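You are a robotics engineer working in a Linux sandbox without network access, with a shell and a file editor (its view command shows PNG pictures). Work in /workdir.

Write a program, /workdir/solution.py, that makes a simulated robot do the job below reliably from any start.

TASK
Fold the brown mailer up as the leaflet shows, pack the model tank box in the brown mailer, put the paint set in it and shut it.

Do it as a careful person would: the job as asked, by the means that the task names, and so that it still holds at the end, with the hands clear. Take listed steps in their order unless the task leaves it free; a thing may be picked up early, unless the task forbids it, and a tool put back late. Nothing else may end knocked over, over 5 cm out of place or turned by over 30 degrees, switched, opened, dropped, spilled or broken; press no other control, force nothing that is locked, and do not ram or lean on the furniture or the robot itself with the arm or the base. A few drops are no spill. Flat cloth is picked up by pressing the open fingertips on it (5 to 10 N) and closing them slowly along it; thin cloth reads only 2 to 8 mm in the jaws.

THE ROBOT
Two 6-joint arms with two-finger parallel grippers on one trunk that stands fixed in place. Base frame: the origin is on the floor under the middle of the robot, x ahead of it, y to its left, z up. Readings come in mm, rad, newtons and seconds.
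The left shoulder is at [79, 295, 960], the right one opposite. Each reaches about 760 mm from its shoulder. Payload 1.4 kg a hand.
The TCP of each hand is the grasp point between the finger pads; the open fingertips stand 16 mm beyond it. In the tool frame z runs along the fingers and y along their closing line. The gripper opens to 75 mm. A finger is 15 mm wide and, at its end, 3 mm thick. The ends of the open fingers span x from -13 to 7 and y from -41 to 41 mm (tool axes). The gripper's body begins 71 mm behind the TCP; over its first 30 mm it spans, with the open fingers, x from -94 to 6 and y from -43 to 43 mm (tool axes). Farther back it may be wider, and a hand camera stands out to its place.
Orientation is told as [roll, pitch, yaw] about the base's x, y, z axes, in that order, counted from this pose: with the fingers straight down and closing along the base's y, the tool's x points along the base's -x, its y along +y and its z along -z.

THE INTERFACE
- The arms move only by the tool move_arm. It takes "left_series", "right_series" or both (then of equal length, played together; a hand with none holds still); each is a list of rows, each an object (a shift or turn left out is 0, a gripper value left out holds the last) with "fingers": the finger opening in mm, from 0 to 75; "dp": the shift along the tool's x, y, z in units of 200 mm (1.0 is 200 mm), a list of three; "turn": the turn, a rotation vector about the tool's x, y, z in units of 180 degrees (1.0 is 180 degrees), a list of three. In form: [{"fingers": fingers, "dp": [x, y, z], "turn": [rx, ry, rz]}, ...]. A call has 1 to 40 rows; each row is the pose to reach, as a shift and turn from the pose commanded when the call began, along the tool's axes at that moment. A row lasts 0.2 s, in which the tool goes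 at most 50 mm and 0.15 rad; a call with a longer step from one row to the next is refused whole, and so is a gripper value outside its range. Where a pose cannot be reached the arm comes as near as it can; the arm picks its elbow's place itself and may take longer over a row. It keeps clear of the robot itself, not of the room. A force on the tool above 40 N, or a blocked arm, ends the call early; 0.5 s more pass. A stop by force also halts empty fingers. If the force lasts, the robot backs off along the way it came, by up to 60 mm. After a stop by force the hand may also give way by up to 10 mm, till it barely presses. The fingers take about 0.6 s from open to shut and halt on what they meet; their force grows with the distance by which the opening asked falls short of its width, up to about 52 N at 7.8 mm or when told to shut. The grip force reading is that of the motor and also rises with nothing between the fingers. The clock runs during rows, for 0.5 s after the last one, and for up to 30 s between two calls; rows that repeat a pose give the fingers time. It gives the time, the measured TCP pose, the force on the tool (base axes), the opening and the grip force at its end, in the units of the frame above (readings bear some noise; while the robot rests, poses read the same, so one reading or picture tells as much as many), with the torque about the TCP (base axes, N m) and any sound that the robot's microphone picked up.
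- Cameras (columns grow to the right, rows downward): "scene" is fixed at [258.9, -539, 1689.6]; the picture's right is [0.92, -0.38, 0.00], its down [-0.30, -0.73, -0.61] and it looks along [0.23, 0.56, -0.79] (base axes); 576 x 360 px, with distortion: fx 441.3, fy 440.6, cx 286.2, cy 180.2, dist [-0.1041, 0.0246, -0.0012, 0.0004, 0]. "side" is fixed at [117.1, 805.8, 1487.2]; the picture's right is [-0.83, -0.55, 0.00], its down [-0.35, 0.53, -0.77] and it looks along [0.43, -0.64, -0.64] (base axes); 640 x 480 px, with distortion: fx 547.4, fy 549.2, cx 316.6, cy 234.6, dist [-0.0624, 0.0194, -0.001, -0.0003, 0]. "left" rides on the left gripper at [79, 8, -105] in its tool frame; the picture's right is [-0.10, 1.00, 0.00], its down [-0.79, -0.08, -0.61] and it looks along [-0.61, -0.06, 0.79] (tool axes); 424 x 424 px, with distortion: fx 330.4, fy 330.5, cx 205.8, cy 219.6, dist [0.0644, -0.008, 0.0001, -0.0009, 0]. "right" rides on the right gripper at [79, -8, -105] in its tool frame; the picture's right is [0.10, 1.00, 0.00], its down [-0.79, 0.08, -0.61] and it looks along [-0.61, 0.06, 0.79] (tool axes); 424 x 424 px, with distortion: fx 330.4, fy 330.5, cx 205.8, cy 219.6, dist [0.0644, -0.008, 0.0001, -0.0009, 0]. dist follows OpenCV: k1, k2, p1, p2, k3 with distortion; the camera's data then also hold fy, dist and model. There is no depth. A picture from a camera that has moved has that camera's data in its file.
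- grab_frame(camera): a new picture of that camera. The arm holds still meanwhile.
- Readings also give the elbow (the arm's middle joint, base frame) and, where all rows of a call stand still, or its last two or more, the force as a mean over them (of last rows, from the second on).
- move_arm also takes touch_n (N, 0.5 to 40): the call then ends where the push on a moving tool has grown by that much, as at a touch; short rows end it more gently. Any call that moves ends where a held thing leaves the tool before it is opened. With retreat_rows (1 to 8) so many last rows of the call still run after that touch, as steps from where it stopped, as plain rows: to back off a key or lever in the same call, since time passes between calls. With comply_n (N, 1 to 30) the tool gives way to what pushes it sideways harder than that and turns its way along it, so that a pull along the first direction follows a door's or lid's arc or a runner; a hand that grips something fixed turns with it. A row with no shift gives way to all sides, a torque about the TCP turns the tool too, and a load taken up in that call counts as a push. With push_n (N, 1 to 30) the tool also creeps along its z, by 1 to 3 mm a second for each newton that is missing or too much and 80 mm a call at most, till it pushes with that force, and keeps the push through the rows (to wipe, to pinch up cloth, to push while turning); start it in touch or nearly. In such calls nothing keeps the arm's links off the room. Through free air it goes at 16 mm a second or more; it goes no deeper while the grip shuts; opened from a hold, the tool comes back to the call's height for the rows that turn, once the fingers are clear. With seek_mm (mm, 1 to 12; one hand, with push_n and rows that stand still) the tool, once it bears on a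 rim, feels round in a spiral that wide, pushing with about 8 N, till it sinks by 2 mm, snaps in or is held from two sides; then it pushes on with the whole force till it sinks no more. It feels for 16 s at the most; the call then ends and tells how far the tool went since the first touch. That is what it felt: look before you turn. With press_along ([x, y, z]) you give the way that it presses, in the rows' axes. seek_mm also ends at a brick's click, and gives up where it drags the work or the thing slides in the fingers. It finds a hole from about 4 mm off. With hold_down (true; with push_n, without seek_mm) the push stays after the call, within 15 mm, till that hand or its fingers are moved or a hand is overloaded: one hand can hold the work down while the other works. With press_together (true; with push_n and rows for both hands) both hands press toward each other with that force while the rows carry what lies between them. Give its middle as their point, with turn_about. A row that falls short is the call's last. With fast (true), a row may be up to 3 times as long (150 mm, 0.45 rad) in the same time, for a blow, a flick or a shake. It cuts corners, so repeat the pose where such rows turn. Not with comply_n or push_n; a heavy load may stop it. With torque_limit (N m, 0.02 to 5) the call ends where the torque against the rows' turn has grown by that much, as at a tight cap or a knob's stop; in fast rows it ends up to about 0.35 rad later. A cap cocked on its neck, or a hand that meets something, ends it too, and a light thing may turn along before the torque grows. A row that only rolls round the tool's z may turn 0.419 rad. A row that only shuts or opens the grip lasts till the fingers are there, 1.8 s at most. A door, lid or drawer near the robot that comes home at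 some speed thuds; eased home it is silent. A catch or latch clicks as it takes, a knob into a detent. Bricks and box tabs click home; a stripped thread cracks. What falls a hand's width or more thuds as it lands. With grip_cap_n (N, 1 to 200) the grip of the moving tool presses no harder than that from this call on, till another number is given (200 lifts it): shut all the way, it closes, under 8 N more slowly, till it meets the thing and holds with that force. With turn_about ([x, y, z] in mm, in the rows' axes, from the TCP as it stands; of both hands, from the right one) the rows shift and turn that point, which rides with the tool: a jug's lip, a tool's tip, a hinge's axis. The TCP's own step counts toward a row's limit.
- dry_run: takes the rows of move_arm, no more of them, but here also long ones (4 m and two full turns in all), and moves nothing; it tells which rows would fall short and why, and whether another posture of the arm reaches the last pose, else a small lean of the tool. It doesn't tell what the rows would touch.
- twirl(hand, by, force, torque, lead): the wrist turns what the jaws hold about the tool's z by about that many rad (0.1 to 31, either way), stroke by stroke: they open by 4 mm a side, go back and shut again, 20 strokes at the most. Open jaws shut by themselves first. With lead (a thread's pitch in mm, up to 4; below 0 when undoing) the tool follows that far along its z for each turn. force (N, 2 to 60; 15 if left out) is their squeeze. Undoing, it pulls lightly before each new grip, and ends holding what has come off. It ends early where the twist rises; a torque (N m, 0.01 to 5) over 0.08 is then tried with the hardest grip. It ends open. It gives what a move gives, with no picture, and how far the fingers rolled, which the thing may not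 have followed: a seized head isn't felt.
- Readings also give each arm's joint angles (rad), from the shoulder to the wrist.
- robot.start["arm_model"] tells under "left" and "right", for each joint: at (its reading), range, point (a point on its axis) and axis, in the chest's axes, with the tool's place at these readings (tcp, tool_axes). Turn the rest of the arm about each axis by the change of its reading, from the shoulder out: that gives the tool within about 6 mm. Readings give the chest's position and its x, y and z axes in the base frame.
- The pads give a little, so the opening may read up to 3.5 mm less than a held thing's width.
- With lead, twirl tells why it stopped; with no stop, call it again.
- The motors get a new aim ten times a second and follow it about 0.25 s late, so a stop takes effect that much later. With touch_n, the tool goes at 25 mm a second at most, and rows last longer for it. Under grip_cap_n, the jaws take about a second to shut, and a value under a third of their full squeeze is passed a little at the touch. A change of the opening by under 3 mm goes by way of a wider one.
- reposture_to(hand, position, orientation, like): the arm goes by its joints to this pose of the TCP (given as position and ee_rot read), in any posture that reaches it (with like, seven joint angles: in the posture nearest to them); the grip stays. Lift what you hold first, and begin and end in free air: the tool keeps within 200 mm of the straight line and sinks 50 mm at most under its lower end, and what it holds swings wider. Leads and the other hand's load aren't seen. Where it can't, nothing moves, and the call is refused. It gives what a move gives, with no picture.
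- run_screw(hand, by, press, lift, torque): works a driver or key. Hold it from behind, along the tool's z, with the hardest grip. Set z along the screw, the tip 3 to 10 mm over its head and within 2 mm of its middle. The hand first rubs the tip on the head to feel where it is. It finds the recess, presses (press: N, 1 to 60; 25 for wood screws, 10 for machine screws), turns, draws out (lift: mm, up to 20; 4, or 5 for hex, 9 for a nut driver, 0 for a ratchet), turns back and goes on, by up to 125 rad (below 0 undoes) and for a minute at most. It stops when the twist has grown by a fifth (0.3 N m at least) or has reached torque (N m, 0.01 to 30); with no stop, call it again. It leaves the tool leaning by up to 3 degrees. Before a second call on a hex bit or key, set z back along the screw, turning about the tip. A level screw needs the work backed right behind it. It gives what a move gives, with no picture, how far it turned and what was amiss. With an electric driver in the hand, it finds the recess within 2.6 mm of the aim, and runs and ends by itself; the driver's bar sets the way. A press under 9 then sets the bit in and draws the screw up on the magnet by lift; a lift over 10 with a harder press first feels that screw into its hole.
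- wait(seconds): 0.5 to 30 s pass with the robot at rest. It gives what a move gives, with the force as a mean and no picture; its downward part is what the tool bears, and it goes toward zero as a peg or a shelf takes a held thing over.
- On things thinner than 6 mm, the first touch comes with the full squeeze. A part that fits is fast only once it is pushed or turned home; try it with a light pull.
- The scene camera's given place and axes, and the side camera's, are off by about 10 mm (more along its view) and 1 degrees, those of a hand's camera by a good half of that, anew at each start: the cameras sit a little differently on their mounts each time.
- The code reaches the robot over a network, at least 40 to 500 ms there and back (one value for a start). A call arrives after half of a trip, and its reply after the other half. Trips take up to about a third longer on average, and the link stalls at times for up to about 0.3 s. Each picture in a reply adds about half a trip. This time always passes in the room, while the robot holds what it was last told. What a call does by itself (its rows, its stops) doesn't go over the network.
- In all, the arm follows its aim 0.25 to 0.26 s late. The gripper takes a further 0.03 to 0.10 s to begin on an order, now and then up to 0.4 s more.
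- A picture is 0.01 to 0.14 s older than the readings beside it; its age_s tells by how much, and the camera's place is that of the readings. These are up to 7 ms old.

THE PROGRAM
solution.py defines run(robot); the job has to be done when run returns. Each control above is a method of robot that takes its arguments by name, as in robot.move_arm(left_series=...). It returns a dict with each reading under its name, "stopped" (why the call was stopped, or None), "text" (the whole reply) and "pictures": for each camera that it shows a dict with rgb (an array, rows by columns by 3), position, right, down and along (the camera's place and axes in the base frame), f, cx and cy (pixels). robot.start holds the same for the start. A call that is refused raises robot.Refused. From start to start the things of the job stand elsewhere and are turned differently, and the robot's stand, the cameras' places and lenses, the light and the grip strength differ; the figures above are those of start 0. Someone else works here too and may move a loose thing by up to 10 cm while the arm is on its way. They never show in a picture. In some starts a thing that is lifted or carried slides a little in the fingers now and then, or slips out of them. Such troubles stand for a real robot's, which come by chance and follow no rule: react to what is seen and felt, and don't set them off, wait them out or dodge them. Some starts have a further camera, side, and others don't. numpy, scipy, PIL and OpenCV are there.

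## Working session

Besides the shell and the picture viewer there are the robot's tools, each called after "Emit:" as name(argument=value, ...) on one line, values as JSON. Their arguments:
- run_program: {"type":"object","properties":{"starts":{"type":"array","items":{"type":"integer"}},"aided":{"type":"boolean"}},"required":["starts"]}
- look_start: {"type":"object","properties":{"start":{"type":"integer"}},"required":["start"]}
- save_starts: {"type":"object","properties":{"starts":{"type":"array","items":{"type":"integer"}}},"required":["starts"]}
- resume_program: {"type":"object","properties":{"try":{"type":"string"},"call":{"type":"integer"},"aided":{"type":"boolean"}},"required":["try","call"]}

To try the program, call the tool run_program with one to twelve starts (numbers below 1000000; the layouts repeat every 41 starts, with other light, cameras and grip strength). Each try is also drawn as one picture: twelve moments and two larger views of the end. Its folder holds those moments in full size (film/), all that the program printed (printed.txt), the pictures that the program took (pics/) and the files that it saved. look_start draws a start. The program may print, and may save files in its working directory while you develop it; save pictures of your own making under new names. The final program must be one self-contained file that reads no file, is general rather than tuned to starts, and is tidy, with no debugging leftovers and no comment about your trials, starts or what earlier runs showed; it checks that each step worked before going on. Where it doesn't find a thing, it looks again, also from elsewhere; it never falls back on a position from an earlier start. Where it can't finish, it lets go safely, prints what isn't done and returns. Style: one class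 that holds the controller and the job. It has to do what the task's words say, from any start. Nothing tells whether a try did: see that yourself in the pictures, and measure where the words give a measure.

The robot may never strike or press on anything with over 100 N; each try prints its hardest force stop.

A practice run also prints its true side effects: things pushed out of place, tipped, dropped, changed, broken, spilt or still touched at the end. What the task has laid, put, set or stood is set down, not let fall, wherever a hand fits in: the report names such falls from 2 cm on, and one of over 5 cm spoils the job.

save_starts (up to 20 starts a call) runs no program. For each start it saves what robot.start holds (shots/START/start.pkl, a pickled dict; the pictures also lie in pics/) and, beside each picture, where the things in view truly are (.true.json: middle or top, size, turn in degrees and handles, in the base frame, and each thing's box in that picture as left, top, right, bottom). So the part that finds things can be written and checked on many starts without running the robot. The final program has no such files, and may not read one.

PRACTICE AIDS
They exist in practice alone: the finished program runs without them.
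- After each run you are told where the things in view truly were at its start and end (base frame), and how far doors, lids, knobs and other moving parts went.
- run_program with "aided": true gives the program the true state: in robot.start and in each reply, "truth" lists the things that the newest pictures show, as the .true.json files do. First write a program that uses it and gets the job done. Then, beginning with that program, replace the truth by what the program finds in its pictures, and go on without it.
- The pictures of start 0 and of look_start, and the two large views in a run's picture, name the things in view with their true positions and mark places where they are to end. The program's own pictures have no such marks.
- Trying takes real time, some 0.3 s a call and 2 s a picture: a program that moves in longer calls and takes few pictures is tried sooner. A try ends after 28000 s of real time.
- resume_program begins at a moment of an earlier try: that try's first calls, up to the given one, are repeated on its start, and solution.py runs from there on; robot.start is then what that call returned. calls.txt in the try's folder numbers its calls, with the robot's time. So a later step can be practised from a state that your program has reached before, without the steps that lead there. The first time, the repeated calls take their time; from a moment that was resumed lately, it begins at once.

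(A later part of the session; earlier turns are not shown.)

```bash
cd /workdir; cat src/e_job.py
```

```text
    # ------------------------------------------------------------------ small moves

    @staticmethod
    def tilted(yaw, pitch, roll=0, swing=0):
        """Tool axes: fingers down and the camera `yaw` degrees from +u; the wrist then leant to +u, to -v, swung about z."""
        return turn(Z, swing) @ turn(U, roll) @ turn(V, pitch) @ turn(Z, yaw) @ np.diag([1.0, -1.0, -1.0])

    @staticmethod
    def flap(along, radius, degrees, outside=0.0):
        """A point of a panel folded that far, in its crease's frame, and the way that folds it further."""
        c, s = polar(degrees)
        return np.array([along, radius * c + outside * s, CARD / 2 + radius * s - outside * c]), np.array([0, -s, c])

    def supposing(self, **folds):
        """The panels' poses if these creases stood at these angles."""
        kept = self.state.copy()
        for name, degrees in folds.items():
            self.state[FOLDS.start + self.index[name.replace("_", " ")] - 1] = np.radians(degrees)
        poses, self.state = self.panel_poses(), kept
        return poses

    def outside(self, hand, name, u, v, depth, folds, base=None):
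        """A point off the panel's outer face (u, v as on the blank, u towards the hand) and its inward normal."""
        pose = inverse(self.side(hand) if base is None else base) @ self.supposing(**folds)[self.index[name]]
        return carry(pose, (SIDE[hand] * u, v, -depth)), pose[:3, 2]

    def mark_room(self, edge):
        """Notes the table's front edge, and keeps the arms off the leaflet, which leans at the back beside the blank."""
        beside = self.box()[1, 3]
        self.edge, self.lane = edge, np.clip(beside, -105, 90)
        foot = frame(turn(V, 36), (edge + 305, beside + 400, TABLE))
        self.obstacles = [(foot @ frame(position=(50, 0, 165)), (50, 290, 165))]

    def site(self, yaw, nearest, margin, rightward=0):
        """A place for the mailer, no nearer to the robot than `nearest` and `margin` behind the table's edge."""
        lane = self.lane - rightward
        return frame(turn(Z, yaw + 0.04 * lane), (max(nearest, self.edge + margin), lane, TABLE))

    def park(self, *hands):
        self.travel(**{hand: Spot(frame(turn(Z, SIDE[hand] * 60) @ DOWN, (300, -SIDE[hand] * 300, 940)), 75, np.zeros(6))
                       for hand in hands})

    def hold_down(self, hand, u, v, pitch, opening, swing=0):
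        """Pins the card to the table with both open fingertips."""
        base, rotation = self.side(hand), self.tilted(0, pitch, 0, swing)
        self.travel(**{hand: self.spot(base, (u, v, 25), rotation, opening, POINT)})
        self.land(hand, self.spot(base, (u, v, CARD), rotation, opening, POINT, -11 * Z))

    def check_grip(self, hand, what, cap=200):
        """Gives the fingers time to shut on a single layer of card, and shuts them anew if they hold it too weakly."""
        for _ in range(3):
            if self.reading[hand + "_opening"] < 6:
                if self.reading[hand + "_grip_force"] > min(cap, 40) * 0.6:
                    break
                self.grip(hand, 8, cap)
            self.grip(hand, 0, cap, rest=3)
        if not 0.8 < self.reading[hand + "_opening"] < 6:
            raise Trouble(f"the {hand} hand missed {what}")

    def lift_off(self, hand, rise=30):
        self.leave(hand, self.here(hand, rise * Z))

    def drag(self, target):
        """Slides the blank to the target under two fingertips."""
        now = self.box()
        spin = np.degrees(rotvec(target[:3, :3] @ now[:3, :3].T))[2]
        middle = (now[:3, 3] + target[:3, 3]) / 2
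        hand = "left" if middle[1] > 0 else "right"
        way = (self.arms[hand]["points"][0] - middle) * SIDE[hand]
        bearing = np.degrees(np.arctan2(way[1], way[0]))
        first, last = (self.side(hand, frame(turn(Z, bearing + part * spin), pose[:3, 3]))
                       for part, pose in ((-0.5, now), (0.5, target)))
        rotation, point, press = self.tilted(0, 15), CARD * Z, -9 * Z
        self.travel(**{hand: self.spot(first, 25 * Z, rotation, 75, POINT)})
        point = point + Z * self.land(hand, self.spot(first, point, rotation, 75, POINT, press))
        pull = 4 * unit(-carry(inverse(last), now[:3, 3]))
        for _ in range(3):
            self.move(pace=15, rest=1, **{hand: self.spot(last, point, rotation, 75, POINT, press + pull)})
            miss = carry(inverse(last) @ self.tool(hand), POINT) * (1, 1, 0)
            if np.linalg.norm(miss) < 5:
                break
            pull = pull - 0.12 * miss
        self.lift_off(hand)
        self.place(target, 10)
        return hand

    # ------------------------------------------------------------------ the long walls

    def pry_front(self, hand):
        """One fingertip pins the base behind the crease, the other presses on the front wall's edge and rolls it up."""
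        crease, point, span = self.crease("front", SIDE[hand] * -V), np.array([35, -8, CARD]), WALL + 8
        pitch = 10 if self.fold("front") < 8 else 35

        def spot(roll, opening, gap, press=12, rise=0):
            return self.spot(crease, point + rise * Z, self.tilted(0, pitch, roll), opening, near_pad(gap), -press * Z)

        self.travel(**{hand: spot(-3, 75, 75, 0, 20 + self.fold("front") / 2)})
        self.settle(hand)
        point[2] += self.land(hand, spot(-3, 75, 75))
        self.move(cap=13, rest=3, **{hand: spot(-3, span - 22, span - 2)})
        gap = self.reading[hand + "_opening"]
        roll = max([26] + [roll for roll in range(28, 42, 2) if self.solve(hand, spot(roll, 75, gap).pose)[1] > 0.24])
        self.move(**{hand: spot(roll, span - 22, gap)})
        self.move(rest=2, cap=200, **{hand: spot(roll - 6, 75, gap, 0)})
        self.move(pace=15, **{hand: spot(10, 75, span, 0, 35)})
        self.expect("front", self.fold("front") + 6, 5)

    def swing_front(self, hand, target):
        """The far pad swings the front wall up by its edge; the hand grips it, slides the blank home and bends it far in."""
        crease, start = self.crease("front", SIDE[hand] * -V), self.fold("front")
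        shallow = min(14, self.flap(0, WALL, start, 1.5)[0][2] - 7)

        def at_edge(degrees, force=0, squeeze=0, shift=(0, 0, 0)):
            point, onward = self.flap(38, WALL, degrees, 1.5)
            depth = np.interp(degrees, (40, 70), (shallow, 30)) * np.r_[0, polar(78)]
            return self.spot(crease, point - depth + shift, self.tilted(0, 35, -12), 45, far_pad(45),
                             force * onward + squeeze * np.cross(U, onward))

        def gripping(degrees, gap=3, opening=0, push=(0, 0, 0), radius=30):
            point = self.flap(38, radius, degrees, 1.5)[0]
            return self.spot(crease, point, self.tilted(0, 35, degrees - 90), opening, far_pad(gap), push)

        self.hold_down(OTHER[hand], 45, 4, 38, 62)
        self.travel(**{hand: at_edge(start, shift=(0, 10, 22))})
        self.move(pace=10, **{hand: at_edge(start, shift=(0, 7, 0))})
        self.settle(hand)
        self.move(rest=2, **{hand: at_edge(start, squeeze=3)})
        self.move(pace=8, **{hand: [at_edge(a, 3.5 * min(1, (a - start) / 25), np.interp(a, (35, 60), (3, 0)))
                                    for a in np.linspace(start, 70, 7)]})
        self.move(pace=8, rest=3, **{hand: [gripping(78, 25, 25, -3 * V), gripping(78, 10, 10, -2 * V), gripping(78)]})
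        self.check_grip(hand, "the front wall")
        self.lift_off(OTHER[hand])
        self.park(OTHER[hand])
        self.move(pace=10, **{hand: gripping(96)})
        self.place(target, 8)
        crease = self.crease("front", SIDE[hand] * -V)
        self.move(pace=15, **{hand: gripping(96)})
        bends = [gripping(degrees, push=-5 * Z) for degrees in (105, 115, 121, 127, 133)]
        self.move(pace=10, rest=1, **{hand: [spot for spot in bends if self.solve(hand, spot.pose)[1] > 0.14]})
        self.move(pace=10, **{hand: [gripping(degrees, push=-2 * Z) for degrees in (110, 92)]})
        self.grip(hand, 36, rest=2)
        self.move(**{hand: gripping(92, 3, 36, radius=85)})
        self.expect("front", 66, 8)

    def take_wing(self):
        """The left hand tips the blank up by its front wall, and the right one takes the lid's wing between its fingers."""
        crease = self.crease("right wing", -U)

        def under(v, z, gap=45, opening=45):
            return self.spot(crease, (-12, v, z), self.tilted(0, 20, WING - 90), opening, far_pad(gap))

        self.travel(right=under(72, 28))
        self.move(pace=10, right=under(66, 5), left=self.on_front("left", rise=1, roll=6))
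        self.settle("right")
        self.move(pace=6, right=[under(46, 5), under(38, 7), under(29, 11)])
        self.move(pace=6, left=self.on_front("left", press=7))
        self.move(pace=8, cap=14, rest=5, right=[under(28, 14, 20, 20), under(29, 15, 3, 0)])
        self.check_grip("right", "the lid's wing", 14)
        self.expect("right wing", WING, 8)

    def lift_back(self):
        """The right hand lifts the lid by its wing until the back wall's crease has given."""
        def holding(back, lid, force, wing=WING):
            poses = self.supposing(back=back, lid=lid)
            spot = self.spot(self.crease("right wing", -U - Z, poses), self.flap(-12, 33, wing, 1.5)[0],
                             self.tilted(0, 20 - 0.66 * back, wing - 90), 0, far_pad(3))
            return spot._replace(wrench=np.r_[force * poses[self.index["back"]][:3, 2], 0, 0, 0])

        self.hold_down("left", 68, -8, 39, 52, -12)
        self.move(pace=15, right=[holding(back, min(back / 3, 8), min(1.6, back / 20)) for back in np.linspace(8, 84, 9)])
        self.move(pace=15, right=[holding(82, 8, 1.4, 5), holding(80, 8, 1.2, -18), holding(70, 5, 1, 3), holding(46, 0, 0, 16)])
        self.grip("right", 30, cap=200, rest=2)
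        self.move(right=Spot(self.here("right").pose @ frame(position=-45 * Z), 30, np.zeros(6)))
        self.lift_off("left")
        self.expect("back", 42, 10)
        self.expect("right wing", 0, 6)

    def behind_lid(self, degrees, radius=111, pitch=62, force=0, inward=0, along=62, gap=0):
        """The right hand's shut fingers at the outer face of the back wall or the lid, pushing it on and towards its crease."""
        point, onward = self.flap(along, radius, degrees, 2 + gap + 12 * max(0, polar(degrees)[0]))
        return self.spot(self.crease("back", -V), point, self.tilted(-90, pitch), 0, (7, 0, 15),
                         force * onward + inward * np.cross(U, onward))

    def press_back(self, force):
        """Pushes the back wall over and presses it far down, so that it springs back to nearly upright."""
        start = self.fold("back")
        self.hold_down("left", 165, 0, 41, 75)
        beside = self.behind_lid(start, 128, 72, along=155, gap=14)
        self.travel(right=beside._replace(pose=frame(position=30 * Z) @ beside.pose))
        self.move(pace=15, right=[beside, self.behind_lid(start, 128, 72, along=70, gap=14)])
        self.move(pace=12, right=[self.behind_lid(*row) for row in np.linspace((start, 128, 72, 0, 0, 70), (100, 114, 64, 2.3, 1.5, 64), 6)])
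        down = [(116, 110, 58, 2.6, 1.5), (130, 100, 50, 3, 1.5), (138, 80, 42, 3.8, 2.5), (144, 60, 35, 7, 3.5), (150, 52, 35, 13, 4.5)]
        self.move(pace=10, right=[self.behind_lid(*row) for row in down])
        for extra in (-6, -3, 0):
            self.move(pace=10, rest=1, right=self.behind_lid(154, 51, 35, force + extra, 0.34 * (force + extra)))
        up = [(146, 52, 35, 6, 2), (138, 55, 38, 2.5, 1), (125, 58, 45, 1.5), (110, 66, 54, 0.8), (95, 72, 62), (80, 75, 62),
              (80, 85, 62, 0, 0, 150, 10)]
        self.move(pace=12, right=[self.behind_lid(*row) for row in up])
        self.lift_off("left")
        self.expect("back", 86, 6)
        for hand in HANDS:
            self.expect(f"{hand} back ear", -20, 10)

    def nudge_back(self):
        """Brings the back wall as far forward as its crease will keep it."""
        start = self.fold("back")
        self.travel(right=self.behind_lid(start, along=150, gap=16))
        self.move(pace=15, right=[self.behind_lid(start, gap=16)] + [self.behind_lid(b, force=0.5) for b in (85, 101)]
                  + [self.behind_lid(84, gap=10), self.behind_lid(84, along=150, gap=12)])
        self.expect("back", 86, 3)

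    def on_front(self, hand, gap=3, opening=0, press=0, rise=0, roll=0):
        """The hand astride the front wall; with a roll, the mailer is tipped up about that hand's side."""
        base = self.side(hand) @ frame(position=88 * U) @ frame(turn(V, roll), (0, 0, rise)) @ frame(position=-88 * U)
        point = (38, -49.5 + min(4, gap - 3), CARD if self.fold(hand + " outer") < 45 else 26)
        return self.spot(base, point, self.tilted(0, 38), opening, far_pad(gap), -press * Z)

    def hold_front(self, hand):
        """Stands the front wall upright between the fingers, which from then on hold the whole mailer."""
        self.travel(**{hand: self.on_front(hand, 52, 52, rise=75)})
        self.move(pace=15, **{hand: self.on_front(hand, 52, 52, rise=15)})
        self.settle(hand)
        press = 6 if self.fold(hand + " outer") < 45 else 0
        self.move(pace=8, rest=1, **{hand: self.on_front(hand, 52, 52, rise=-press / 2)})
        self.move(pace=4, cap=200, rest=3, **{hand: [self.on_front(hand, gap, gap, press) for gap in (52, 40, 30, 20, 12)]
                                              + [self.on_front(hand, press=press)]})
        self.check_grip(hand, "the front wall")
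        self.expect("front", 90, 2)

    def carry_to(self, hand, target):
        """The hand that holds the front wall slides the mailer to the target."""
        self.move(**{hand: self.on_front(hand, rise=3)})
        self.place(target, 5)
        self.move(pace=15, **{hand: self.on_front(hand, rise=3)})
        self.settle(hand)
        self.set_down(hand)

    def set_down(self, hand):
        """The hand that holds the front wall presses the mailer on the table."""
        self.move(pace=8, rest=1, **{hand: self.on_front(hand, rise=-4)})
        self.move(rest=1, **{hand: self.on_front(hand, press=6)})

    def drop_front(self, hand):
        self.leave(hand)
        self.grip(hand, 24, rest=2)
        self.lift_off(hand, 80)

    # ------------------------------------------------------------------ the sides

    def stroke_ear(self, hand, wall, tilt, end):
        """The shut fingers stroke the ear round, low down, and go back the way they came."""
        base, name = self.side(hand), f"{hand} {wall} ear"
        start, rest = self.fold(name), 0.53 * end

        def spot(degrees, force=0, gap=0, shift=(0, 0, 0)):
            point, onward = self.outside(hand, name, np.interp(degrees, (20, 60), (126, 124)), 65 if wall == "back" else -65,
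                                         gap + 2 + 3 * abs(polar(degrees)[1]), {name: degrees})
            return self.spot(base, np.r_[point[:2], 16.5] + shift, self.tilted(*tilt), 0, (3, 0, 15), force * onward * (1, 1, 0))

        self.travel(**{hand: spot(start, gap=14, shift=(30, 0, 20))})
        self.move(pace=12, **{hand: spot(start, gap=14)})
        self.settle(hand)
        self.move(pace=10, rest=1, **{hand: [spot(degrees, np.interp(degrees - start, (0, 20, 190), (0, 1, 1.8)))
                                             for degrees in np.linspace(start, end, int((end - start) / 18) + 2)]})
        back = [spot(degrees, force) for degrees, force in np.linspace((end - 15, 0.8), (rest - 12, 0), 4)]
        self.move(pace=12, **{hand: back + [spot(rest - 20, 0, 5, (25, 0, 20))]})
        self.expect(name, rest, 10)

    def roll_side(self, hand):
        """Sweeps the side flap up and over the ears, then pinches it and draws it down until its tab clicks."""
        crease, holder = self.crease(hand + " outer", -U), OTHER[hand]
        held = inverse(self.tool(holder)) @ self.box()

        def spot(point, axis=90, gap=0, opening=None, push=(0, 0, 0)):
            return self.spot(crease, point, self.tilted(0, 25, axis - 90), gap if opening is None else opening,
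                             (2, gap / 2 + 2, 15.3), push)

        def flap(outer, top, inner, radius):
            folds = {hand + " outer": outer, hand + " top": top, hand + " inner": inner}
            return self.outside(hand, hand + " inner", 156 + radius, -10, 0, folds, crease)

        def curled(outer, gap=0, shift=(0, 0, 0)):
            point, onward = self.flap(10, 46, outer, 1.5 + gap)
            return self.spot(crease, point + shift, self.tilted(0, 25, -33), 70, (2, -35, 15.3), (gap == 0) * 1.5 * onward)

        start = self.fold(hand + " outer")
        if start > 30:
            self.travel(**{hand: curled(start, 10, (0, 25, 38))})
            self.move(pace=12, **{hand: [curled(start, 10)] + [curled(outer) for outer in np.linspace(start, 89, 4)]})
        else:
            self.travel(**{hand: spot((10, 142, 30), 40)})
            self.move(pace=10, **{hand: spot((10, 140, 7), 40), holder: self.on_front(holder, rise=2, roll=4)})
            self.settle(hand)
            self.move(pace=8, **{hand: spot((10, 116, 7), 40)})
            self.set_down(holder)
            self.place(self.tool(holder) @ held, 3)
            crease, sweep = self.crease(hand + " outer", -U), []
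            for folds in ((15, 6, 6), (40, 10, 10), (65, 14, 14), (86, 20, 20), (88, 40, 38), (88, 55, 45)):
                point, onward = flap(*folds, 42)
                if sum(folds) < 53:
                    point = flap(*folds, 60)[0] - 20 * np.r_[0, polar(53)]
                sweep.append(spot(point, np.clip(sum(folds) - 30, 40, 90), 70 * (sum(folds) > 160), push=0.7 * onward))
            self.move(pace=15, **{hand: sweep})
        down = [flap(90, 90, inner, radius)[0] for inner, radius in ((30, 45), (45, 48), (57, 52), (65, 55))]
        self.move(pace=10, rest=1, **{hand: [spot(point, gap=min(70, 1 - point[1])) for point in down]})
        self.move(pace=4, rest=5, cap=200, **{hand: [spot((10, -22, 10), gap=23), spot((10, -10, 10), gap=9, opening=0)]})
        self.grip(hand, 0, cap=8, rest=2)
        self.move(pace=3, rest=2, **{hand: [spot((10, -10, 5), gap=9, opening=0, push=-force * Z) for force in (4, 8, 11)]})
        self.leave(hand)
        self.grip(hand, 28, cap=200, rest=2)
        self.lift_off(hand, 85)
        for name, degrees in (("outer", 90), ("top", 80), ("inner", 98), ("front ear", 90), ("back ear", 90)):
            self.expect(f"{hand} {name}", degrees, 5)

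    def seat_side(self, hand, pitch):
        """Presses the rolled side's top strip level, with the fingers' flat ends if the hand has room to stand upright."""
        base, rotation, at = self.side(hand), self.tilted(0, pitch, 14 * (pitch < 10)), (6 * (pitch > 10), 0, 15.3)
        self.travel(**{hand: self.spot(base, (84, -8, 82), rotation, 0, at)})
        self.settle(hand)
        self.land(hand, self.spot(base, (84, -8, 64), rotation, 0, at, -14 * Z))
        self.lift_off(hand)
```

```bash
cd /workdir; cat src/f_pack.py src/f_shut.py
```

```text
    # ------------------------------------------------------------------ the contents

    def facing(self, hand, point):
        """A frame at the point with u towards the hand's shoulder."""
        way = (self.arms[hand]["points"][0] - point) * SIDE[hand]
        return self.side(hand, frame(turn(Z, np.degrees(np.arctan2(way[1], way[0]))), point))

    def ease(self, hand, name, spots):
        """Above zero if the hand reaches all these spots at the thing and keeps clear of everything else there."""
        pose, found = self.things.pop(name), [self.solve(hand, spot.pose) for spot in spots]
        clear = min(self.gaps(hand, joints, spots[0].opening)[1:].min() for joints, _ in found)
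        self.things[name] = pose
        return min(min(margin for _, margin in found) - 0.15, (clear - 8) / 80, 0.2)

    def choose_grasp(self, hand, name, shift=(0, 0, 0), least=0.0):
        """The frame (u along the thing) and the pitch at which the hand can take it across its middle, if any."""
        options = []
        for pitch in (20, 30, 10, 40):
            for flip in (0, 180):
                base = self.side(hand, frame(position=shift) @ self.things[name] @ frame(turn(Z, flip)))
                spots = [self.spot(base, z * Z, self.tilted(0, pitch), 75, POINT) for z in (4, 50)]
                options.append((self.ease(hand, name, spots), base, pitch))
        ease, base, pitch = max(options, key=lambda option: option[0])
        return (base, pitch) if ease > least else None

    def pull_thing(self, hand, name, target):
        """Slides the thing to the target under two fingertips."""
        start, top = self.things[name][:3, 3], SIZE[name] * Z
        first, last = self.facing(hand, start), self.facing(hand, target)
        postures = [(self.tilted(0, pitch), 22) for pitch in (22, 10, 32)] + [(self.tilted(-70, pitch), 0) for pitch in (36, 47, 56)]
        posture = max(postures, key=lambda posture: self.ease(
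            hand, name, [self.spot(base, top + z * Z, *posture, POINT) for base in (first, last) for z in (0, 25)]))
        self.travel(**{hand: self.spot(first, top + 25 * Z, *posture, POINT)})
        self.settle(hand)
        top = top + Z * self.land(hand, self.spot(first, top, *posture, POINT, -7 * Z))
        pull = 3.2 * unit(-carry(inverse(last), start))
        self.move(pace=12, rest=1, **{hand: self.spot(last, top, *posture, POINT, pull - 7 * Z)})
        self.lift_off(hand)
        self.things[name] = frame(self.things[name][:3, :3], target)

    def pick(self, hand, name, base, pitch):
        length, width, height = SIZE[name]

        def spot(z, opening):
            return self.spot(base, z * Z, self.tilted(0, pitch), opening, POINT)

        self.travel(**{hand: spot(50, 75)})
        self.move(pace=12, **{hand: spot(30, 75)})
        self.settle(hand)
        self.move(pace=8, **{hand: spot(4, 75)})
        self.settle(hand)
        if self.tool(hand)[2, 3] - self.here(hand).pose[2, 3] > 8:
            raise Trouble(f"the {hand} hand came down on the {name}")
        if abs(self.grip(hand, width - 9, cap=22, rest=4) - width) > 6:
            raise Trouble(f"the {hand} hand missed the {name}")
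        held = inverse(spot(4, 0).pose) @ self.things.pop(name)
        corners = [(u * (length - height) / 2, v * (width - height) / 2, height / 2) for u in np.linspace(-1, 1, 5) for v in (-1, 1)]
        self.load[hand] = np.c_[carry(held, corners), np.full(10, 0.7 * height)]
        self.carried[hand] = Carried(name, held, base, pitch)
        self.move(pace=10, **{hand: spot(45, width - 9)})

    def slide(self, hand):
        """How the tool has to be moved to make up for the thing's having slid between the fingers."""
        name, held = self.carried[hand][:2]
        if abs(self.reading[hand + "_opening"] - SIZE[name][1]) > 6:
            self.unload(hand)
            raise Trouble(f"the {name} slipped out of the {hand} hand")
        pose, misfit = self.fit_block(self.snap(hand), name, self.tool(hand) @ held, [1, 3, 5])
        return held @ inverse(pose) @ self.tool(hand) if misfit < 3 else np.eye(4)

    def unload(self, hand):
        self.load[hand] = np.zeros((0, 4))
        del self.carried[hand]

    def put(self, hand, base, point):
        """Lowers the carried thing until it stands at the point, and lets go."""
        name, _, _, pitch = self.carried[hand]
        width, slide = SIZE[name][1], self.slide(hand)

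        def spot(z, opening=width - 9, press=0):
            plain = self.spot(base, point + (z + 4) * Z, self.tilted(0, pitch), opening, POINT, -press * Z)
            return plain._replace(pose=plain.pose @ slide)

        rim = 74 - point[2] if point[2] else 20
        self.travel(**{hand: spot(rim + 10)})
        slide = self.slide(hand)
        self.move(**{hand: spot(rim)})
        self.settle(hand)
        self.move(pace=10, rest=1, **{hand: [spot(8), spot(-3, press=1.5)]})
        if point[2] and self.tool(hand)[2, 3] - self.here(hand).pose[2, 3] > 14:
            self.move(pace=12, **{hand: spot(rim + 10)})
            raise Trouble(f"the {name} does not go down into the mailer")
        self.grip(hand, width + 9, cap=200, rest=2)
        self.unload(hand)
        self.move(pace=12, **{hand: [spot(2, width + 9), spot(rim + 5, width + 9)]})

    # ------------------------------------------------------------------ the lid

    def fold_wing(self, hand):
        """One fingertip sweeps the lid's wing round from behind, the other one backs the lid, and they pinch it flat."""
        base, name, lid = self.side(hand), hand + " wing", self.fold("lid")
        start, rotation = self.fold(name), self.tilted(0, 62)

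        def sweeping(degrees, force=0, lean=0, clear=0, shift=(0, 0, 0)):
            point, onward = self.outside(hand, name, 121, 158, clear + 3 * max(0, polar(degrees)[0]), {name: degrees, "lid": lid + lean})
            return self.spot(base, point + shift, rotation, 54, (-2, 27, 15.3), force * onward)

        def pinching(degrees, clear, force=0, opening=None):
            point = self.outside(hand, name, 122, 163, 0, {name: degrees})[0]
            gap = self.outside(hand, "lid", 0, 163, clear, {})[0][1] - point[1]
            return self.spot(base, point, rotation, gap if opening is None else opening, (-2, gap / 2, 15.3), -force * U)

        self.travel(**{hand: sweeping(start, clear=14, shift=(25, 0, 15))})
        self.move(pace=12, **{hand: sweeping(start, clear=14)})
        self.settle(hand)
        sweep = [(10, 0.7, 5), (25, 1.5, 11), (45, 1.8, 11), (65, 2.2, 8), (85, 2.6, 2)]
        self.move(pace=10, **{hand: [sweeping(start)] + [sweeping(*row) for row in sweep if row[0] > start + 5]})
        self.move(pace=8, rest=1, **{hand: [pinching(*row) for row in ((100, 13, 2.8), (114, 7, 3), (128, 2, 2.7), (143, 1, 2.2), (157, 1, 1.5))]})
        self.move(cap=18, rest=5, **{hand: pinching(172, 1, 0, 0)})
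        self.move(pace=10, cap=200, **{hand: [pinching(150, 2), pinching(125, 8), pinching(100, 14),
                                              sweeping(85, clear=22)]})
        self.expect(name, 92, 10)

    def hold_side(self, hand):
        """Pins the mailer to the table by the top of a side wall."""
        base, rotation = self.side(hand), self.tilted(0, 54)
        self.travel(**{hand: self.spot(base, (92, -27, 85), rotation, 30, (7, 0, 15))})
        self.move(pace=10, **{hand: self.spot(base, (86, -27, 72), rotation, 30, (7, 0, 15))})
        self.settle(hand)
        self.land(hand, self.spot(base, (86, -27, 64), rotation, 30, (7, 0, 15), -11 * Z))

    def bend_tuck(self, hand):
        """Grips the tuck from above and bends it as far over as the wrist goes."""
        lid, start, towards = self.fold("lid"), self.fold("tuck"), -SIDE[hand] * V

        def spot(degrees, lean=0, force=0, gap=3, opening=0, radius=32):
            crease = self.crease("tuck", towards, self.supposing(lid=lid + lean))
            return self.spot(crease, self.flap(25, radius, degrees, gap / 2)[0], self.tilted(0, 45, degrees - 90), opening,
                             far_pad(gap), force * np.array([0, -1.3, -1]))

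        self.travel(**{hand: spot(start, gap=40, opening=40, radius=75)})
        self.move(pace=12, **{hand: spot(start, gap=40, opening=40)})
        self.settle(hand)
        self.grip(hand, 0, cap=200, rest=3)
        self.check_grip(hand, "the tuck")
        bends = [spot(*row) for row in ((15, -8, 1.2), (30, -18, 2.2), (50, -22, 2.7), (70, -24, 3), (85, -25, 3.3),
                                        (94, -26, 3.5), (100, -26, 3.6), (106, -26, 3.7)) if row[0] > start]
        self.move(pace=10, rest=1, **{hand: [bend for bend in bends if self.solve(hand, bend.pose)[1] > 0.12]})
        self.move(pace=10, **{hand: [spot(80, -14, 1.5), spot(58, -2)]})
        self.grip(hand, 36, rest=2)
        self.move(**{hand: spot(58, -2, gap=36, opening=36, radius=80)})
        self.expect("tuck", 56, 10)

    def shut_lid(self, hand):
        """Presses the tuck under, takes tuck and lid between the fingertips and leads the tuck in behind the front wall."""
        base, holder, lid, tuck = self.side(hand), OTHER[hand], self.fold("lid"), self.fold("tuck")

        def on_tuck(lid, tuck, roll=0, press=0, shut=0, back=91, shift=(0, 0, 0)):
            folds = {"back": back, "lid": lid, "tuck": tuck}
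            point, inward = self.outside(hand, "tuck", 25, 250, 0, folds)
            behind, onward = self.outside(hand, "lid", 25, 200, 0, folds)
            gap = min(62, (point - behind) @ onward / -(np.r_[0, polar(roll)] @ onward)) if tuck > 90 else 62
            push = press * unit(self.outside(hand, "lid", 25, 112.4, 0, folds)[0] - point) + shut * onward
            return self.spot(base, point + shift, self.tilted(0, 25, roll), gap, near_pad(gap), push)

        def on_lid(lid, roll, gap, force):
            point, onward = self.outside(hand, "lid", 25, 175, 0, {"back": 91, "lid": lid})
            return self.spot(base, point, self.tilted(0, 25, roll), gap, far_pad(gap), force * onward)

        now = {"back": self.fold("back")}
        self.travel(**{hand: on_tuck(lid, tuck, shift=(0, 30, 6) if now["back"] + lid + tuck < 160 else (0, 5, 25), **now)})
        self.settle(hand)
        folding = [(6, 65, 0, 0.8, 0.7), (19, 75, 0, 1.6, 1.2), (26, 85, 0, 2.5, 1.6), (33, 96, 0, 3, 2.1), (40, 108, 4, 2.3, 2.7),
                   (47, 120, 16, 1.5, 3.2), (57, 120, 26, 1.5, 3.6)]
        path = [on_tuck(max(row[0], min(lid, 45)), *row[1:]) for row in folding if row[1] > tuck + 4]
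        self.move(pace=8, cap=12, **{hand: [on_tuck(lid, tuck, **now)] + path[:-4]})
        aside = self.here(holder, 35 * Z - 35 * base[:3, 0])
        self.move(pace=8, **{hand: path[-4:], holder: [self.here(holder), aside]})
        for press in (2, 4.5, 7):
            self.move(pace=8, rest=2, **{hand: on_tuck(68, 120, 34, press, 3.2 + press / 2)})
            if self.tool(hand)[2, 3] - self.here(hand).pose[2, 3] < 4.5:
                break
        else:
            raise Trouble("the lid does not come down")
        self.move(pace=8, cap=200, rest=1, **{hand: [on_lid(72, 12, 47, 5), on_lid(79, 0, 62, 6), on_lid(86, 0, 62, 8),
                                                     on_lid(91, 0, 62, 11)]})
        self.lift_off(hand, 50)
        self.expect("lid", 88, 10)
        self.expect("tuck", 92, 5)

    def press_lid(self, hand):
        """Presses the lid home near its front edge."""
        lid = self.fold("lid")

        def spot(lid, clear=0, force=0):
            point, onward = self.outside(hand, "lid", 10, 196, clear, {"lid": lid})
            return self.spot(self.side(hand), point, self.tilted(0, 20), 0, POINT, force * onward)

        self.travel(**{hand: spot(lid, 20)})
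        self.move(pace=8, **{hand: [spot(lid), spot((lid + 92) / 2, 0, 4), spot(93, 0, 6)]})
        self.move(rest=2, **{hand: spot(93, 0, 14)})
        self.lift_off(hand, 50)
```

```bash
cd /workdir; cat src/g_steps.py src/z_tail.py; cat dev/harness.py dev/t1.py dev/mk.py dev/go.sh
```

```text
    # ------------------------------------------------------------------ the job, step by step

    def survey(self):
        """Finds the blank, the table and the two things, and calibrates the hands and cameras."""
        self.restart(slice(None), 0, UNCALIBRATED)
        self.place(frame(position=(400, 0, TABLE)), 100)
        self.park(*HANDS)
        fixed = [self.snap(camera) for camera in self.cameras]
        shots = fixed + [self.snap(hand) for hand in HANDS]
        self.place(self.search(shots), 30)
        self.mark_room(self.table_edge(shots) - 20)
        shots += self.calibrate()
        self.restart(slice(0, 24), self.state[:24], 1e-5)
        for shot in fixed:
            self.fit_or_keep(shot, (10, 6), start=self.search([shot], 70))
        self.restart(slice(24, 36), self.state[24:36], 1e-5)
        self.mark_room(self.table_edge(shots))
        for name in SIZE:
            pose, misfit = min((self.see_thing(shot, name) for shot in shots), key=lambda found: found[1])
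            if misfit < 6:
                self.things[name] = pose
        self.park(*HANDS)

    def resting_place(self, name):
        """Where the thing is out of the way of the folding."""
        if name == TANK:
            return np.array([max(self.edge + 130, 320), self.lane + 385, TABLE])
        ahead, aside = self.things[name][:2, 3]
        return np.array([max(ahead, self.site(0, 358, 60)[0, 3] + 275), min(aside, self.lane - 185), TABLE])

    def in_the_way(self, name):
        """Whether the thing lies where the fingers work, or where the blank will sweep as it is turned."""
        zones = [(14, 225, 55), (20, 302, 35), (14, -225, 55), (140, -185, 55), (-20, -45, 280 if abs(self.spin_left()) > 50 else 0)]
        place = self.things[name][:2, 3] - self.site(0, 358, 60)[:2, 3]
        return any(np.linalg.norm(place - zone[:2]) < zone[2] + np.hypot(*SIZE[name][:2]) / 2 for zone in zones)

    def make_room(self):
        for name, hand in PACKER.items():
            if name in self.things and not self.in_the_way(name):
                continue
            self.find_thing(name)
            for _ in range(3):
                target = self.resting_place(name)
                if self.in_the_way(name) and np.linalg.norm(target - self.things[name][:3, 3]) > 20:
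                    self.pull_thing(hand, name, target)
                    self.find_thing(name)
            self.park(hand)

    def spin_left(self):
        return np.degrees(rotvec(self.site(-90, 388, 60)[:3, :3] @ self.box()[:3, :3].T))[2]

    def lay_out(self):
        """Brings the blank to where both hands reach it, with its lid away from the robot."""
        site = self.site(-90, 388, 60)
        for _ in range(7):
            spin = self.spin_left()
            if abs(spin) < 5 and np.linalg.norm(self.box()[:3, 3] - site[:3, 3]) < 15:
                return
            target = site
            if abs(spin) > 50:
                aside = np.array([max(335, self.edge + 65), self.lane - 45, TABLE])
                there = np.linalg.norm(self.box()[:3, 3] - aside) < 50
                target = frame(turn(Z, there * np.clip(spin, -55, 55)) @ self.box()[:3, :3], aside)
            hand = self.drag(target)
            self.look(hand)
            self.park(hand)
        raise Trouble("the blank does not come round")

    def raise_front(self):
        if self.fold("front") > 45:
            return
        hand = "right" if self.lane < 0 else "left"
        for _ in range(7):
            if self.fold("front") > 17:
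                break
            self.pry_front(hand)
            if not self.check(self.snap(hand), "front"):
                self.look(hand, "front")
        else:
            raise Trouble("the front wall does not stay up")
        self.look(hand, "front")
        self.swing_front(hand, self.site(-100 if hand == "right" else -92, 358, 60))
        self.look(hand, "front")
        self.park(*HANDS)
        if self.fold("front") < 45:
            raise Trouble("the front wall fell back")

    def take_front(self, hand):
        """Takes hold of the front wall; if that is turned too far away, the other hand first turns it back."""
        if min(self.solve(hand, self.on_front(hand, rise=rise).pose)[1] for rise in (0, 75)) < 0.15:
            other = OTHER[hand]
            self.park(hand)
            self.hold_front(other)
            self.carry_to(other, self.site(-90, 372, 65))
            self.drop_front(other)
            self.look(other)
            self.park(other)
        self.hold_front(hand)

    def bring(self, holder, target):
        """The holder takes the mailer to the target by its front wall and keeps hold of it."""
        self.take_front(holder)
        self.carry_to(holder, target)
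        self.look(OTHER[holder])

    def raise_back(self):
        if self.fold("back") < 20:
            self.bring("left", self.site(-100, 358, 60))
            self.take_wing()
            self.drop_front("left")
            self.look("left")
            self.lift_back()
            self.look("right", "back", "lid")
            if self.fold("back") < 20:
                raise Trouble("the back wall fell back")
        for force in (22, 24.5, 27):
            if self.fold("back") < 82.5:
                self.press_back(force)
                self.look("right", "back", "lid")
        if self.fold("back") < 72:
            raise Trouble("the back wall does not stay up")

    def fold_ear(self, hand, wall):
        name = f"{hand} {wall} ear"
        for _ in range(4):
            if self.fold(name) > 74:
                return
            if wall == "front":
                self.stroke_ear(hand, wall, (0, 45, 2, 0), 170)
            elif self.fold(name) < 35:
                self.stroke_ear(hand, wall, (-90, 52, 8, -25), 115)
            else:
                self.stroke_ear(hand, wall, (12, 46, 24, -6), 170)
            self.look(hand, name, *["back"] * (hand == "right"))
        if self.fold(name) <= 74:
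            raise Trouble(f"the {name} does not stay in")

    def close_side(self, hand):
        holder, side = OTHER[hand], hand + " side"
        if hand not in self.latched or self.fold(hand + " outer") < 78:
            self.latched.discard(hand)
            self.bring(holder, self.site(-90, 372, 65))
            if self.fold(hand + " outer") < 25:
                self.fold_ear(hand, "back")
                self.fold_ear(hand, "front")
            for _ in range(3):
                if hand == "right":
                    self.nudge_back()
                    self.look(hand, "back")
                clicks = self.clicks
                self.roll_side(hand)
                self.look(hand, side)
                if self.clicks == clicks and self.fold(hand + " outer") > 78:
                    self.seat_side(hand, 25)
                    self.look(hand, side)
                if self.clicks > clicks and self.fold(hand + " outer") > 78:
                    self.latched.add(hand)
                    break
            else:
                raise Trouble(f"the {side} does not latch")
            self.drop_front(holder)
        self.park(holder)
        self.seat_side(hand, 3)
        self.look(hand, side)
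        if self.fold(hand + " outer") < 78:
            raise Trouble(f"the {side} sprang open")

    def lies_inside(self, name, height):
        """Looks into the mailer from above."""
        hand = PACKER[name]
        self.travel(**{hand: self.within_reach(hand, self.spot(self.side(hand), (45, -8, 150), self.tilted(0, 5, 6), 75))})
        pose, misfit = self.see_thing(self.snap(hand), name, height)
        return misfit < 6 and (np.abs(carry(inverse(self.box()), pose[:3, 3])[:2]) < (35, 28)).all()

    def pack(self, name, height):
        hand = PACKER[name]
        self.park(OTHER[hand])
        if name in self.taken and self.lies_inside(name, height):
            return
        self.take_front(hand)
        self.carry_to(hand, self.side(hand, self.facing(hand, self.site(0, 385, 90)[:3, 3])) @ frame(turn(Z, SIDE[hand] * 8)))
        self.drop_front(hand)
        self.look(hand)
        for _ in range(4):
            self.find_thing(name)
            grasp = self.choose_grasp(hand, name)
            if grasp:
                break
            place = self.things[name][:3, 3]
            way = (self.resting_place(name) if name == TANK else (440, min(place[1], self.lane - 175), TABLE)) - place
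            part = next((part for part in (0.4, 0.6, 0.8) if self.choose_grasp(hand, name, part * way, 0.15)), 1.0)
            self.pull_thing(hand, name, place + part * way)
        else:
            raise Trouble(f"the {name} cannot be taken where it lies")
        self.taken.add(name)
        self.pick(hand, name, *grasp)
        self.put(hand, self.side(hand), np.array([0, 1, height]))
        self.look(hand)
        if not self.lies_inside(name, height):
            raise Trouble(f"the {name} does not lie in the mailer")

    def close_wing(self, hand):
        holder, name = OTHER[hand], hand + " wing"
        self.park(hand)
        self.bring(holder, self.site(-90 - 8 * SIDE[hand], 378, 62, np.clip(self.lane + 20, 0, 85) * (hand == "right")))
        for _ in range(4):
            self.look(hand, "lid", name, high=True)
            if self.fold(name) > 84:
                break
            self.fold_wing(hand)
        else:
            raise Trouble(f"the {name} does not stay in")
        self.drop_front(holder)
        self.look(hand)

    def shut(self):
        if self.fold("lid") < 58:
            self.hold_side("left")
            for _ in range(3):
                self.look("right", "lid", "tuck", high=True)
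                if self.fold("tuck") > 42:
                    break
                self.bend_tuck("right")
            else:
                raise Trouble("the tuck does not stay bent")
            self.shut_lid("right")
            self.look("right", "closure", "tuck", high=True)
        for _ in range(3):
            if self.fold("lid") < 58:
                raise Trouble("the tuck did not go in")
            self.press_lid("right")
            self.look("right", "closure", high=True)
            if self.fold("lid") > 86:
                return
        raise Trouble("the lid does not stay down")

    def let_go(self):
        """Sets down what is carried, opens the fingers and takes the hands up and away."""
        for hand in HANDS:
            try:
                if hand in self.carried:
                    self.put(hand, self.carried[hand].origin, np.zeros(3))
                self.leave(hand)
                self.grip(hand, min(75, max(self.opening[hand], self.reading[hand + "_opening"] + 22)), cap=200, rest=2)
                for _ in range(2):
                    if self.gaps(hand, self.joints[hand], self.opening[hand])[:3].min() < 25:
                        self.move(pace=15, **{hand: self.here(hand, 45 * Z)})
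            except Trouble as trouble:
                print(f"While letting go: {trouble}")
        for hand in HANDS:
            try:
                self.park(hand)
            except Trouble as trouble:
                print(f"While letting go: {trouble}")

    def attempt(self, title, step, hand, folds):
        """Runs a step; after trouble it lets go, looks at the folds that the step touches, and tries again."""
        for tried in range(4):
            try:
                if self.carried:
                    raise Trouble("a hand is not free")
                if tried and hand:
                    self.look(hand, *folds, high=self.fold("lid") > 30 or "tuck" in folds)
                    self.park(hand)
                step()
                return True
            except (Trouble, self.robot.Refused) as trouble:
                print(f"Could not {title} yet: {trouble}")
                self.let_go()
        return False

    def run(self):
        steps = [("find the mailer", self.survey, None, []),
                 ("make room", self.make_room, None, []),
                 ("lay the blank out", self.lay_out, "left", []),
                 ("raise the front wall", self.raise_front, "right", ["front"]),
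                 ("raise the back wall", self.raise_back, "right", ["front", "back", "lid", "right wing"])]
        steps += [(f"close the {hand} side", partial(self.close_side, hand), hand,
                   [f"{hand} side"] + ["front", "back"] * (hand == "right") + [f"{hand} back ear", f"{hand} front ear"])
                  for hand in ("right", "left")]
        steps += [(f"pack the {name}", partial(self.pack, name, height), PACKER[name], [])
                  for name, height in ((TANK, CARD), (PAINTS, CARD + SIZE[TANK][2]))]
        steps += [(f"fold the {hand} wing", partial(self.close_wing, hand), hand, []) for hand in HANDS]
        steps += [("shut the lid", self.shut, "right", ["closure", "tuck"])]
        for k, step in enumerate(steps):
            if not self.attempt(*step):
                print("Not done: " + "; ".join(title for title, *_ in steps[k:]) + ".")
                return
        self.let_go()
        print("The mailer is folded, packed and shut.")


def run(robot):
    MailerJob(robot).run()

import pickle,base64,zlib,time,traceback,sys
np.set_printoptions(precision=1,suppress=True,linewidth=220)
TN={'front':'front wall','back':'back wall','lid':'lid','tuck':'tuck flap'}
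for _h in HANDS: TN.update({f'{_h} {a}':f'{_h} {b}' for a,b in(('front ear','front ear'),('back ear','back ear'),('outer','outer wall'),('top','wall top'),('inner','inner wall'),('wing','lid wing'))})
def short(n): return ''.join(w[0] for w in n.split()) if ' ' in n else n
READ=[]; SKIP=[]; WATCH={}; LINES=[]
import builtins
if not MOCK:
    def print(*a): LINES.append(' '.join(map(str,a))); open('log.txt','a').write(LINES[-1]+'\n')
class Spy:
    def __init__(s,robot,n=0): s.r=robot; s.n=n; s.start=robot.start; s.Refused=robot.Refused; s.truth=robot.start.get('truth',[])
    def __getattr__(s,k):
        def f(**kw):
            r=getattr(s.r,k)(**kw); s.n+=1; k=='reposture_to' and print('  reposture',s.n); s.truth=r.get('truth',s.truth); READ.append((s.n,k,{a:b for a,b in r.items() if a not in('pictures','truth')}))
            for l in r['text'].split('\n'):
                if k!='grab_frame' and k!='dry_run' and (not l.startswith(('left_','right_','chest','clock','stopped: no','stopped: None')) and 'joints allow' not in l and 'stops so far' not in l and l.strip()): print('  TXT',s.n,l[:200])
            return r
        return f
class Dev(MailerJob):
    log=[]; saves={}; bias=(2,2.5); last={}; cheat=True
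    def T(s): return {t['name'].replace('brown mailer ',''):t for t in s.robot.truth}
    def now(s):
        T=s.T(); m=T.get('brown mailer'); v={short(n):T[t]['now'] for n,t in TN.items() if t in T}
        if m: v.update(x=m['centre'][0],y=m['centre'][1],yaw=m['yaw'],tilt=m['tilt'])
        return v
    def st(s,tag='',cam=None,full=False):
        if MOCK: return
        for c in ([cam] if isinstance(cam,str) else cam or []): s.snap(c)
        v=s.now(); ch={k:x for k,x in v.items() if abs(x-(0 if full else s.last.get(k,0)))>1.4}; s.last.update(ch)
        print(f"[{s.robot.n} t{s.reading['clock']:.0f}]",tag,' '.join(f"{k}={x:.0f}" for k,x in ch.items()))
    def tipstr(s,h):
        B=inverse(s.side(h)); p=carry(B@s.tool(h),TIP); w=carry(B@s.here(h).pose,TIP); f=lambda x:','.join(f'{y:.0f}' for y in x)
        return f"{h[0]}({f(p)}) m({f(p-w)}) F({f(B[:3,:3]@s.reading[h+'_contact_force'])}) g{s.reading[h+'_opening']:.1f}/{s.reading[h+'_grip_force']:.0f}"
    def caller(s):
        return [f for f in traceback.extract_stack()[:-2] if f.name not in('move','land','leave','lift_off','grip','<listcomp>','spot')][-1]
    def move(s,pace=30.0,rest=0,cap=None,**paths):
        c=s.caller(); w=WATCH.get(c.name)
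        if MOCK or not w or traceback.extract_stack()[-2].name in('leave','land'): return MailerJob.move(s,pace,rest,cap,**paths)
        paths={h:[p] if isinstance(p,Spot) else p for h,p in paths.items()}; N=max(map(len,paths.values())); step,cam=w
        for k in range(0,N,step):
            MailerJob.move(s,pace,rest if k+step>=N else 0,cap,**{h:p[k:k+step] or p[-1:] for h,p in paths.items()})
            s.st(f"{c.name[:9]}:{c.lineno}.{min(N,k+step)} "+' '.join(s.tipstr(h) for h in paths),cam or next(iter(paths)))
    def truth_pose(s):
        m=s.T().get('brown mailer'); return m and frame(turn(Z,m['yaw']),m['centre'])
    def fit(s,shot,reaches,courses=(),start=None):
        q=MailerJob.fit(s,shot,reaches,courses,start); T=s.T(); P=s.truth_pose(); names=[n for c in courses for n in c]; st=[f.name for f in traceback.extract_stack()[:-1] if f.name not in('run','attempt','check','fit_or_keep','look','bring')]
        o=f"[{s.robot.n} t{s.reading['clock']:.0f}] {st[-1][:10]} {shot['camera'][0]} q{q*100:.0f}"
        if P is not None:
            e=s.box()[:2,3]-P[:2,3]-s.bias; a=np.degrees(rotvec(s.box()[:3,:3]@P[:3,:3].T))[2]; t=T['brown mailer']['tilt']
            o+=f" e({e[0]:.0f},{e[1]:.0f},{a:.0f})"*int(np.linalg.norm(e)>4 or abs(a)>2)+f" tilt{t}"*int(t>0)
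        for p in s.panels[1:]:
            n=p.name; t=T.get(TN[n],{}).get('now')
            if n in names or t is not None and abs(t-s.fold(n))>6 and not n.endswith(('top','inner')): o+=f" {short(n)}={s.fold(n):.0f}"+(f"/{t:.0f}" if t is not None and abs(t-s.fold(n))>2.5 else '')
        if st[-1]!='calibrate' or q<.5: print(o)
        return q
    def mark_room(s,edge):
        MailerJob.mark_room(s,edge); P=s.truth_pose()
        if P is not None: s.bias=s.box()[:2,3]-P[:2,3]
        print('edge',edge,'box',s.box()[:2,3],np.degrees(s.state[POSE][2]).round(),'bias',np.array(s.bias))
    def search(s,shots,within=None):
        P=MailerJob.search(s,shots,within); within or print('  search',P[:2,3]); return P
    def thing_str(s,name,P,r):
        t=s.T().get(name)
        return f"{name[:5]} r{r:.1f}"+(f" at {P[:2,3].round()}" if P is not None else '')+(f" e{(carry(P,SIZE[name]*Z/2)-t['centre']-np.r_[s.bias,0]).round()} {(np.degrees(np.arctan2(P[1,0],P[0,0]))-t['yaw']+90)%180-90:.0f} tilt{t['tilt']}" if t and P is not None else '')
    def see_thing(s,shot,name,height=0.):
        P,r=MailerJob.see_thing(s,shot,name,height); c=traceback.extract_stack()[-2].name
        if c!='<genexpr>': print(f'[{s.robot.n}]',c,shot['camera'][0],s.thing_str(name,P,r))
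        return P,r
    def fit_block(s,shot,name,start,free):
        P,r=MailerJob.fit_block(s,shot,name,start,free)
        if 1 in free: d=inverse(start)@P; print(f'[{s.robot.n}] in hand',d[:3,3],np.degrees(rotvec(d[:3,:3]))[1].round(),s.thing_str(name,P,r))
        return P,r
    def pull_thing(s,hand,name,target): print('  pull',name[:5],target[:2].round()); MailerJob.pull_thing(s,hand,name,target)
    def let_go(s):
        e=sys.exc_info()[1]
        if e: print('  in',' '.join(f'{f.name}:{f.lineno}' for f in traceback.extract_tb(e.__traceback__)[1:] if f.name not in('move','play','play_rows','send')),*[s.tipstr(h) for h in HANDS]); MOCK or s.st('  truth',HANDS,True)
        MailerJob.let_go(s)
    def attempt(s,title,*a):
        if title in SKIP: return True
        s.save(title); return MailerJob.attempt(s,title,*a)
    def snap(s,camera):
        shot=MailerJob.snap(s,camera); r=s.reading
        s.log.append(dict(n=s.robot.n,camera=camera,shot={k:v for k,v in shot.items() if k in('camera','pose','rgb','focal','centre','dist','joints','opening')},things=dict(s.things),room=(s.edge,s.lane),truth=s.robot.truth,state=s.state.copy(),spread=s.spread.copy(),opening=dict(s.opening),joints=dict(s.joints),read={h:s.read_joints(h) for h in HANDS},bias=s.bias,where=[f.name for f in traceback.extract_stack()[-7:-1]]))
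        return shot
    def need(s,ok):
        if not ok: raise Trouble('need')
    def resync(s):
        if MOCK: return
        for h in HANDS:
            P=s.aim[h]
            if P[2,3]>785 and not s.wrench[h].any() and s.opening[h]>30:
                s.reading=s.robot.reposture_to(hand=h,position=P[:3,3].tolist(),orientation=Rotation.from_matrix(P[:3,:3]@DOWN).as_euler('xyz').tolist(),like=s.reading[h+'_joint angles'])
    def save(s,tag):
        s.saves[tag]=(s.robot.n,pickle.dumps({k:v for k,v in s.__dict__.items() if k not in('robot','reading','panels','marks','index','log')})); print('==',tag,s.robot.n)
def run(robot):
    d=Dev(Spy(robot)); t=time.time()
    if STATE: d.__dict__.update(pickle.loads(zlib.decompress(base64.b64decode(STATE)))); d.robot.n=CALL; d.resync()
    try: script(d)
    finally:
        if not MOCK: d.st('end',None,True); pickle.dump(d.saves,open('saves.pkl','wb')); pickle.dump(READ,open('read.pkl','wb')); pickle.dump((d.log,robot.start.get('arm_model')),open('log.pkl','wb')); builtins.print(LINES[-2][:150],'troubles',sum(l.startswith('Could') for l in LINES))
def script(d): d.run()
"mk.py script [run tag] -> solution.py"
import sys,glob,pickle,zlib,base64
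src=''.join(open(f).read() for f in sorted(glob.glob('/workdir/src/[a-y]_*.py')))
if sys.argv[1]=='final': open('/workdir/solution.py','w').write(src+open('/workdir/src/z_tail.py').read()); sys.exit()
st='STATE=None;CALL=0'
if len(sys.argv)>2:
    d=glob.glob(f'/workdir/runs/{sys.argv[2]}*')[0]; n,b=pickle.load(open(d+'/saves.pkl','rb'))[sys.argv[3]]; st=f"STATE={base64.b64encode(zlib.compress(b))!r};CALL={n}"; print('resume',d,n)
open('/workdir/solution.py','w').write(src+'\nMOCK=False;'+st+'\n'+open('/workdir/dev/harness.py').read()+open('/workdir/dev/common.py').read()+open(f'/workdir/dev/{sys.argv[1]}.py').read())
cd /workdir; python dev/mk.py "$@" && python dev/mock.py 2>&1| cut -c1-130 | grep -E "Could|While|Not done|packed and|pull [mp]|  in |Error|File|cannot|room-|room1?[0-9] |ARM-|ARM1?[0-9] |J.:[0-9] |BODY [a-z]*:-"
```

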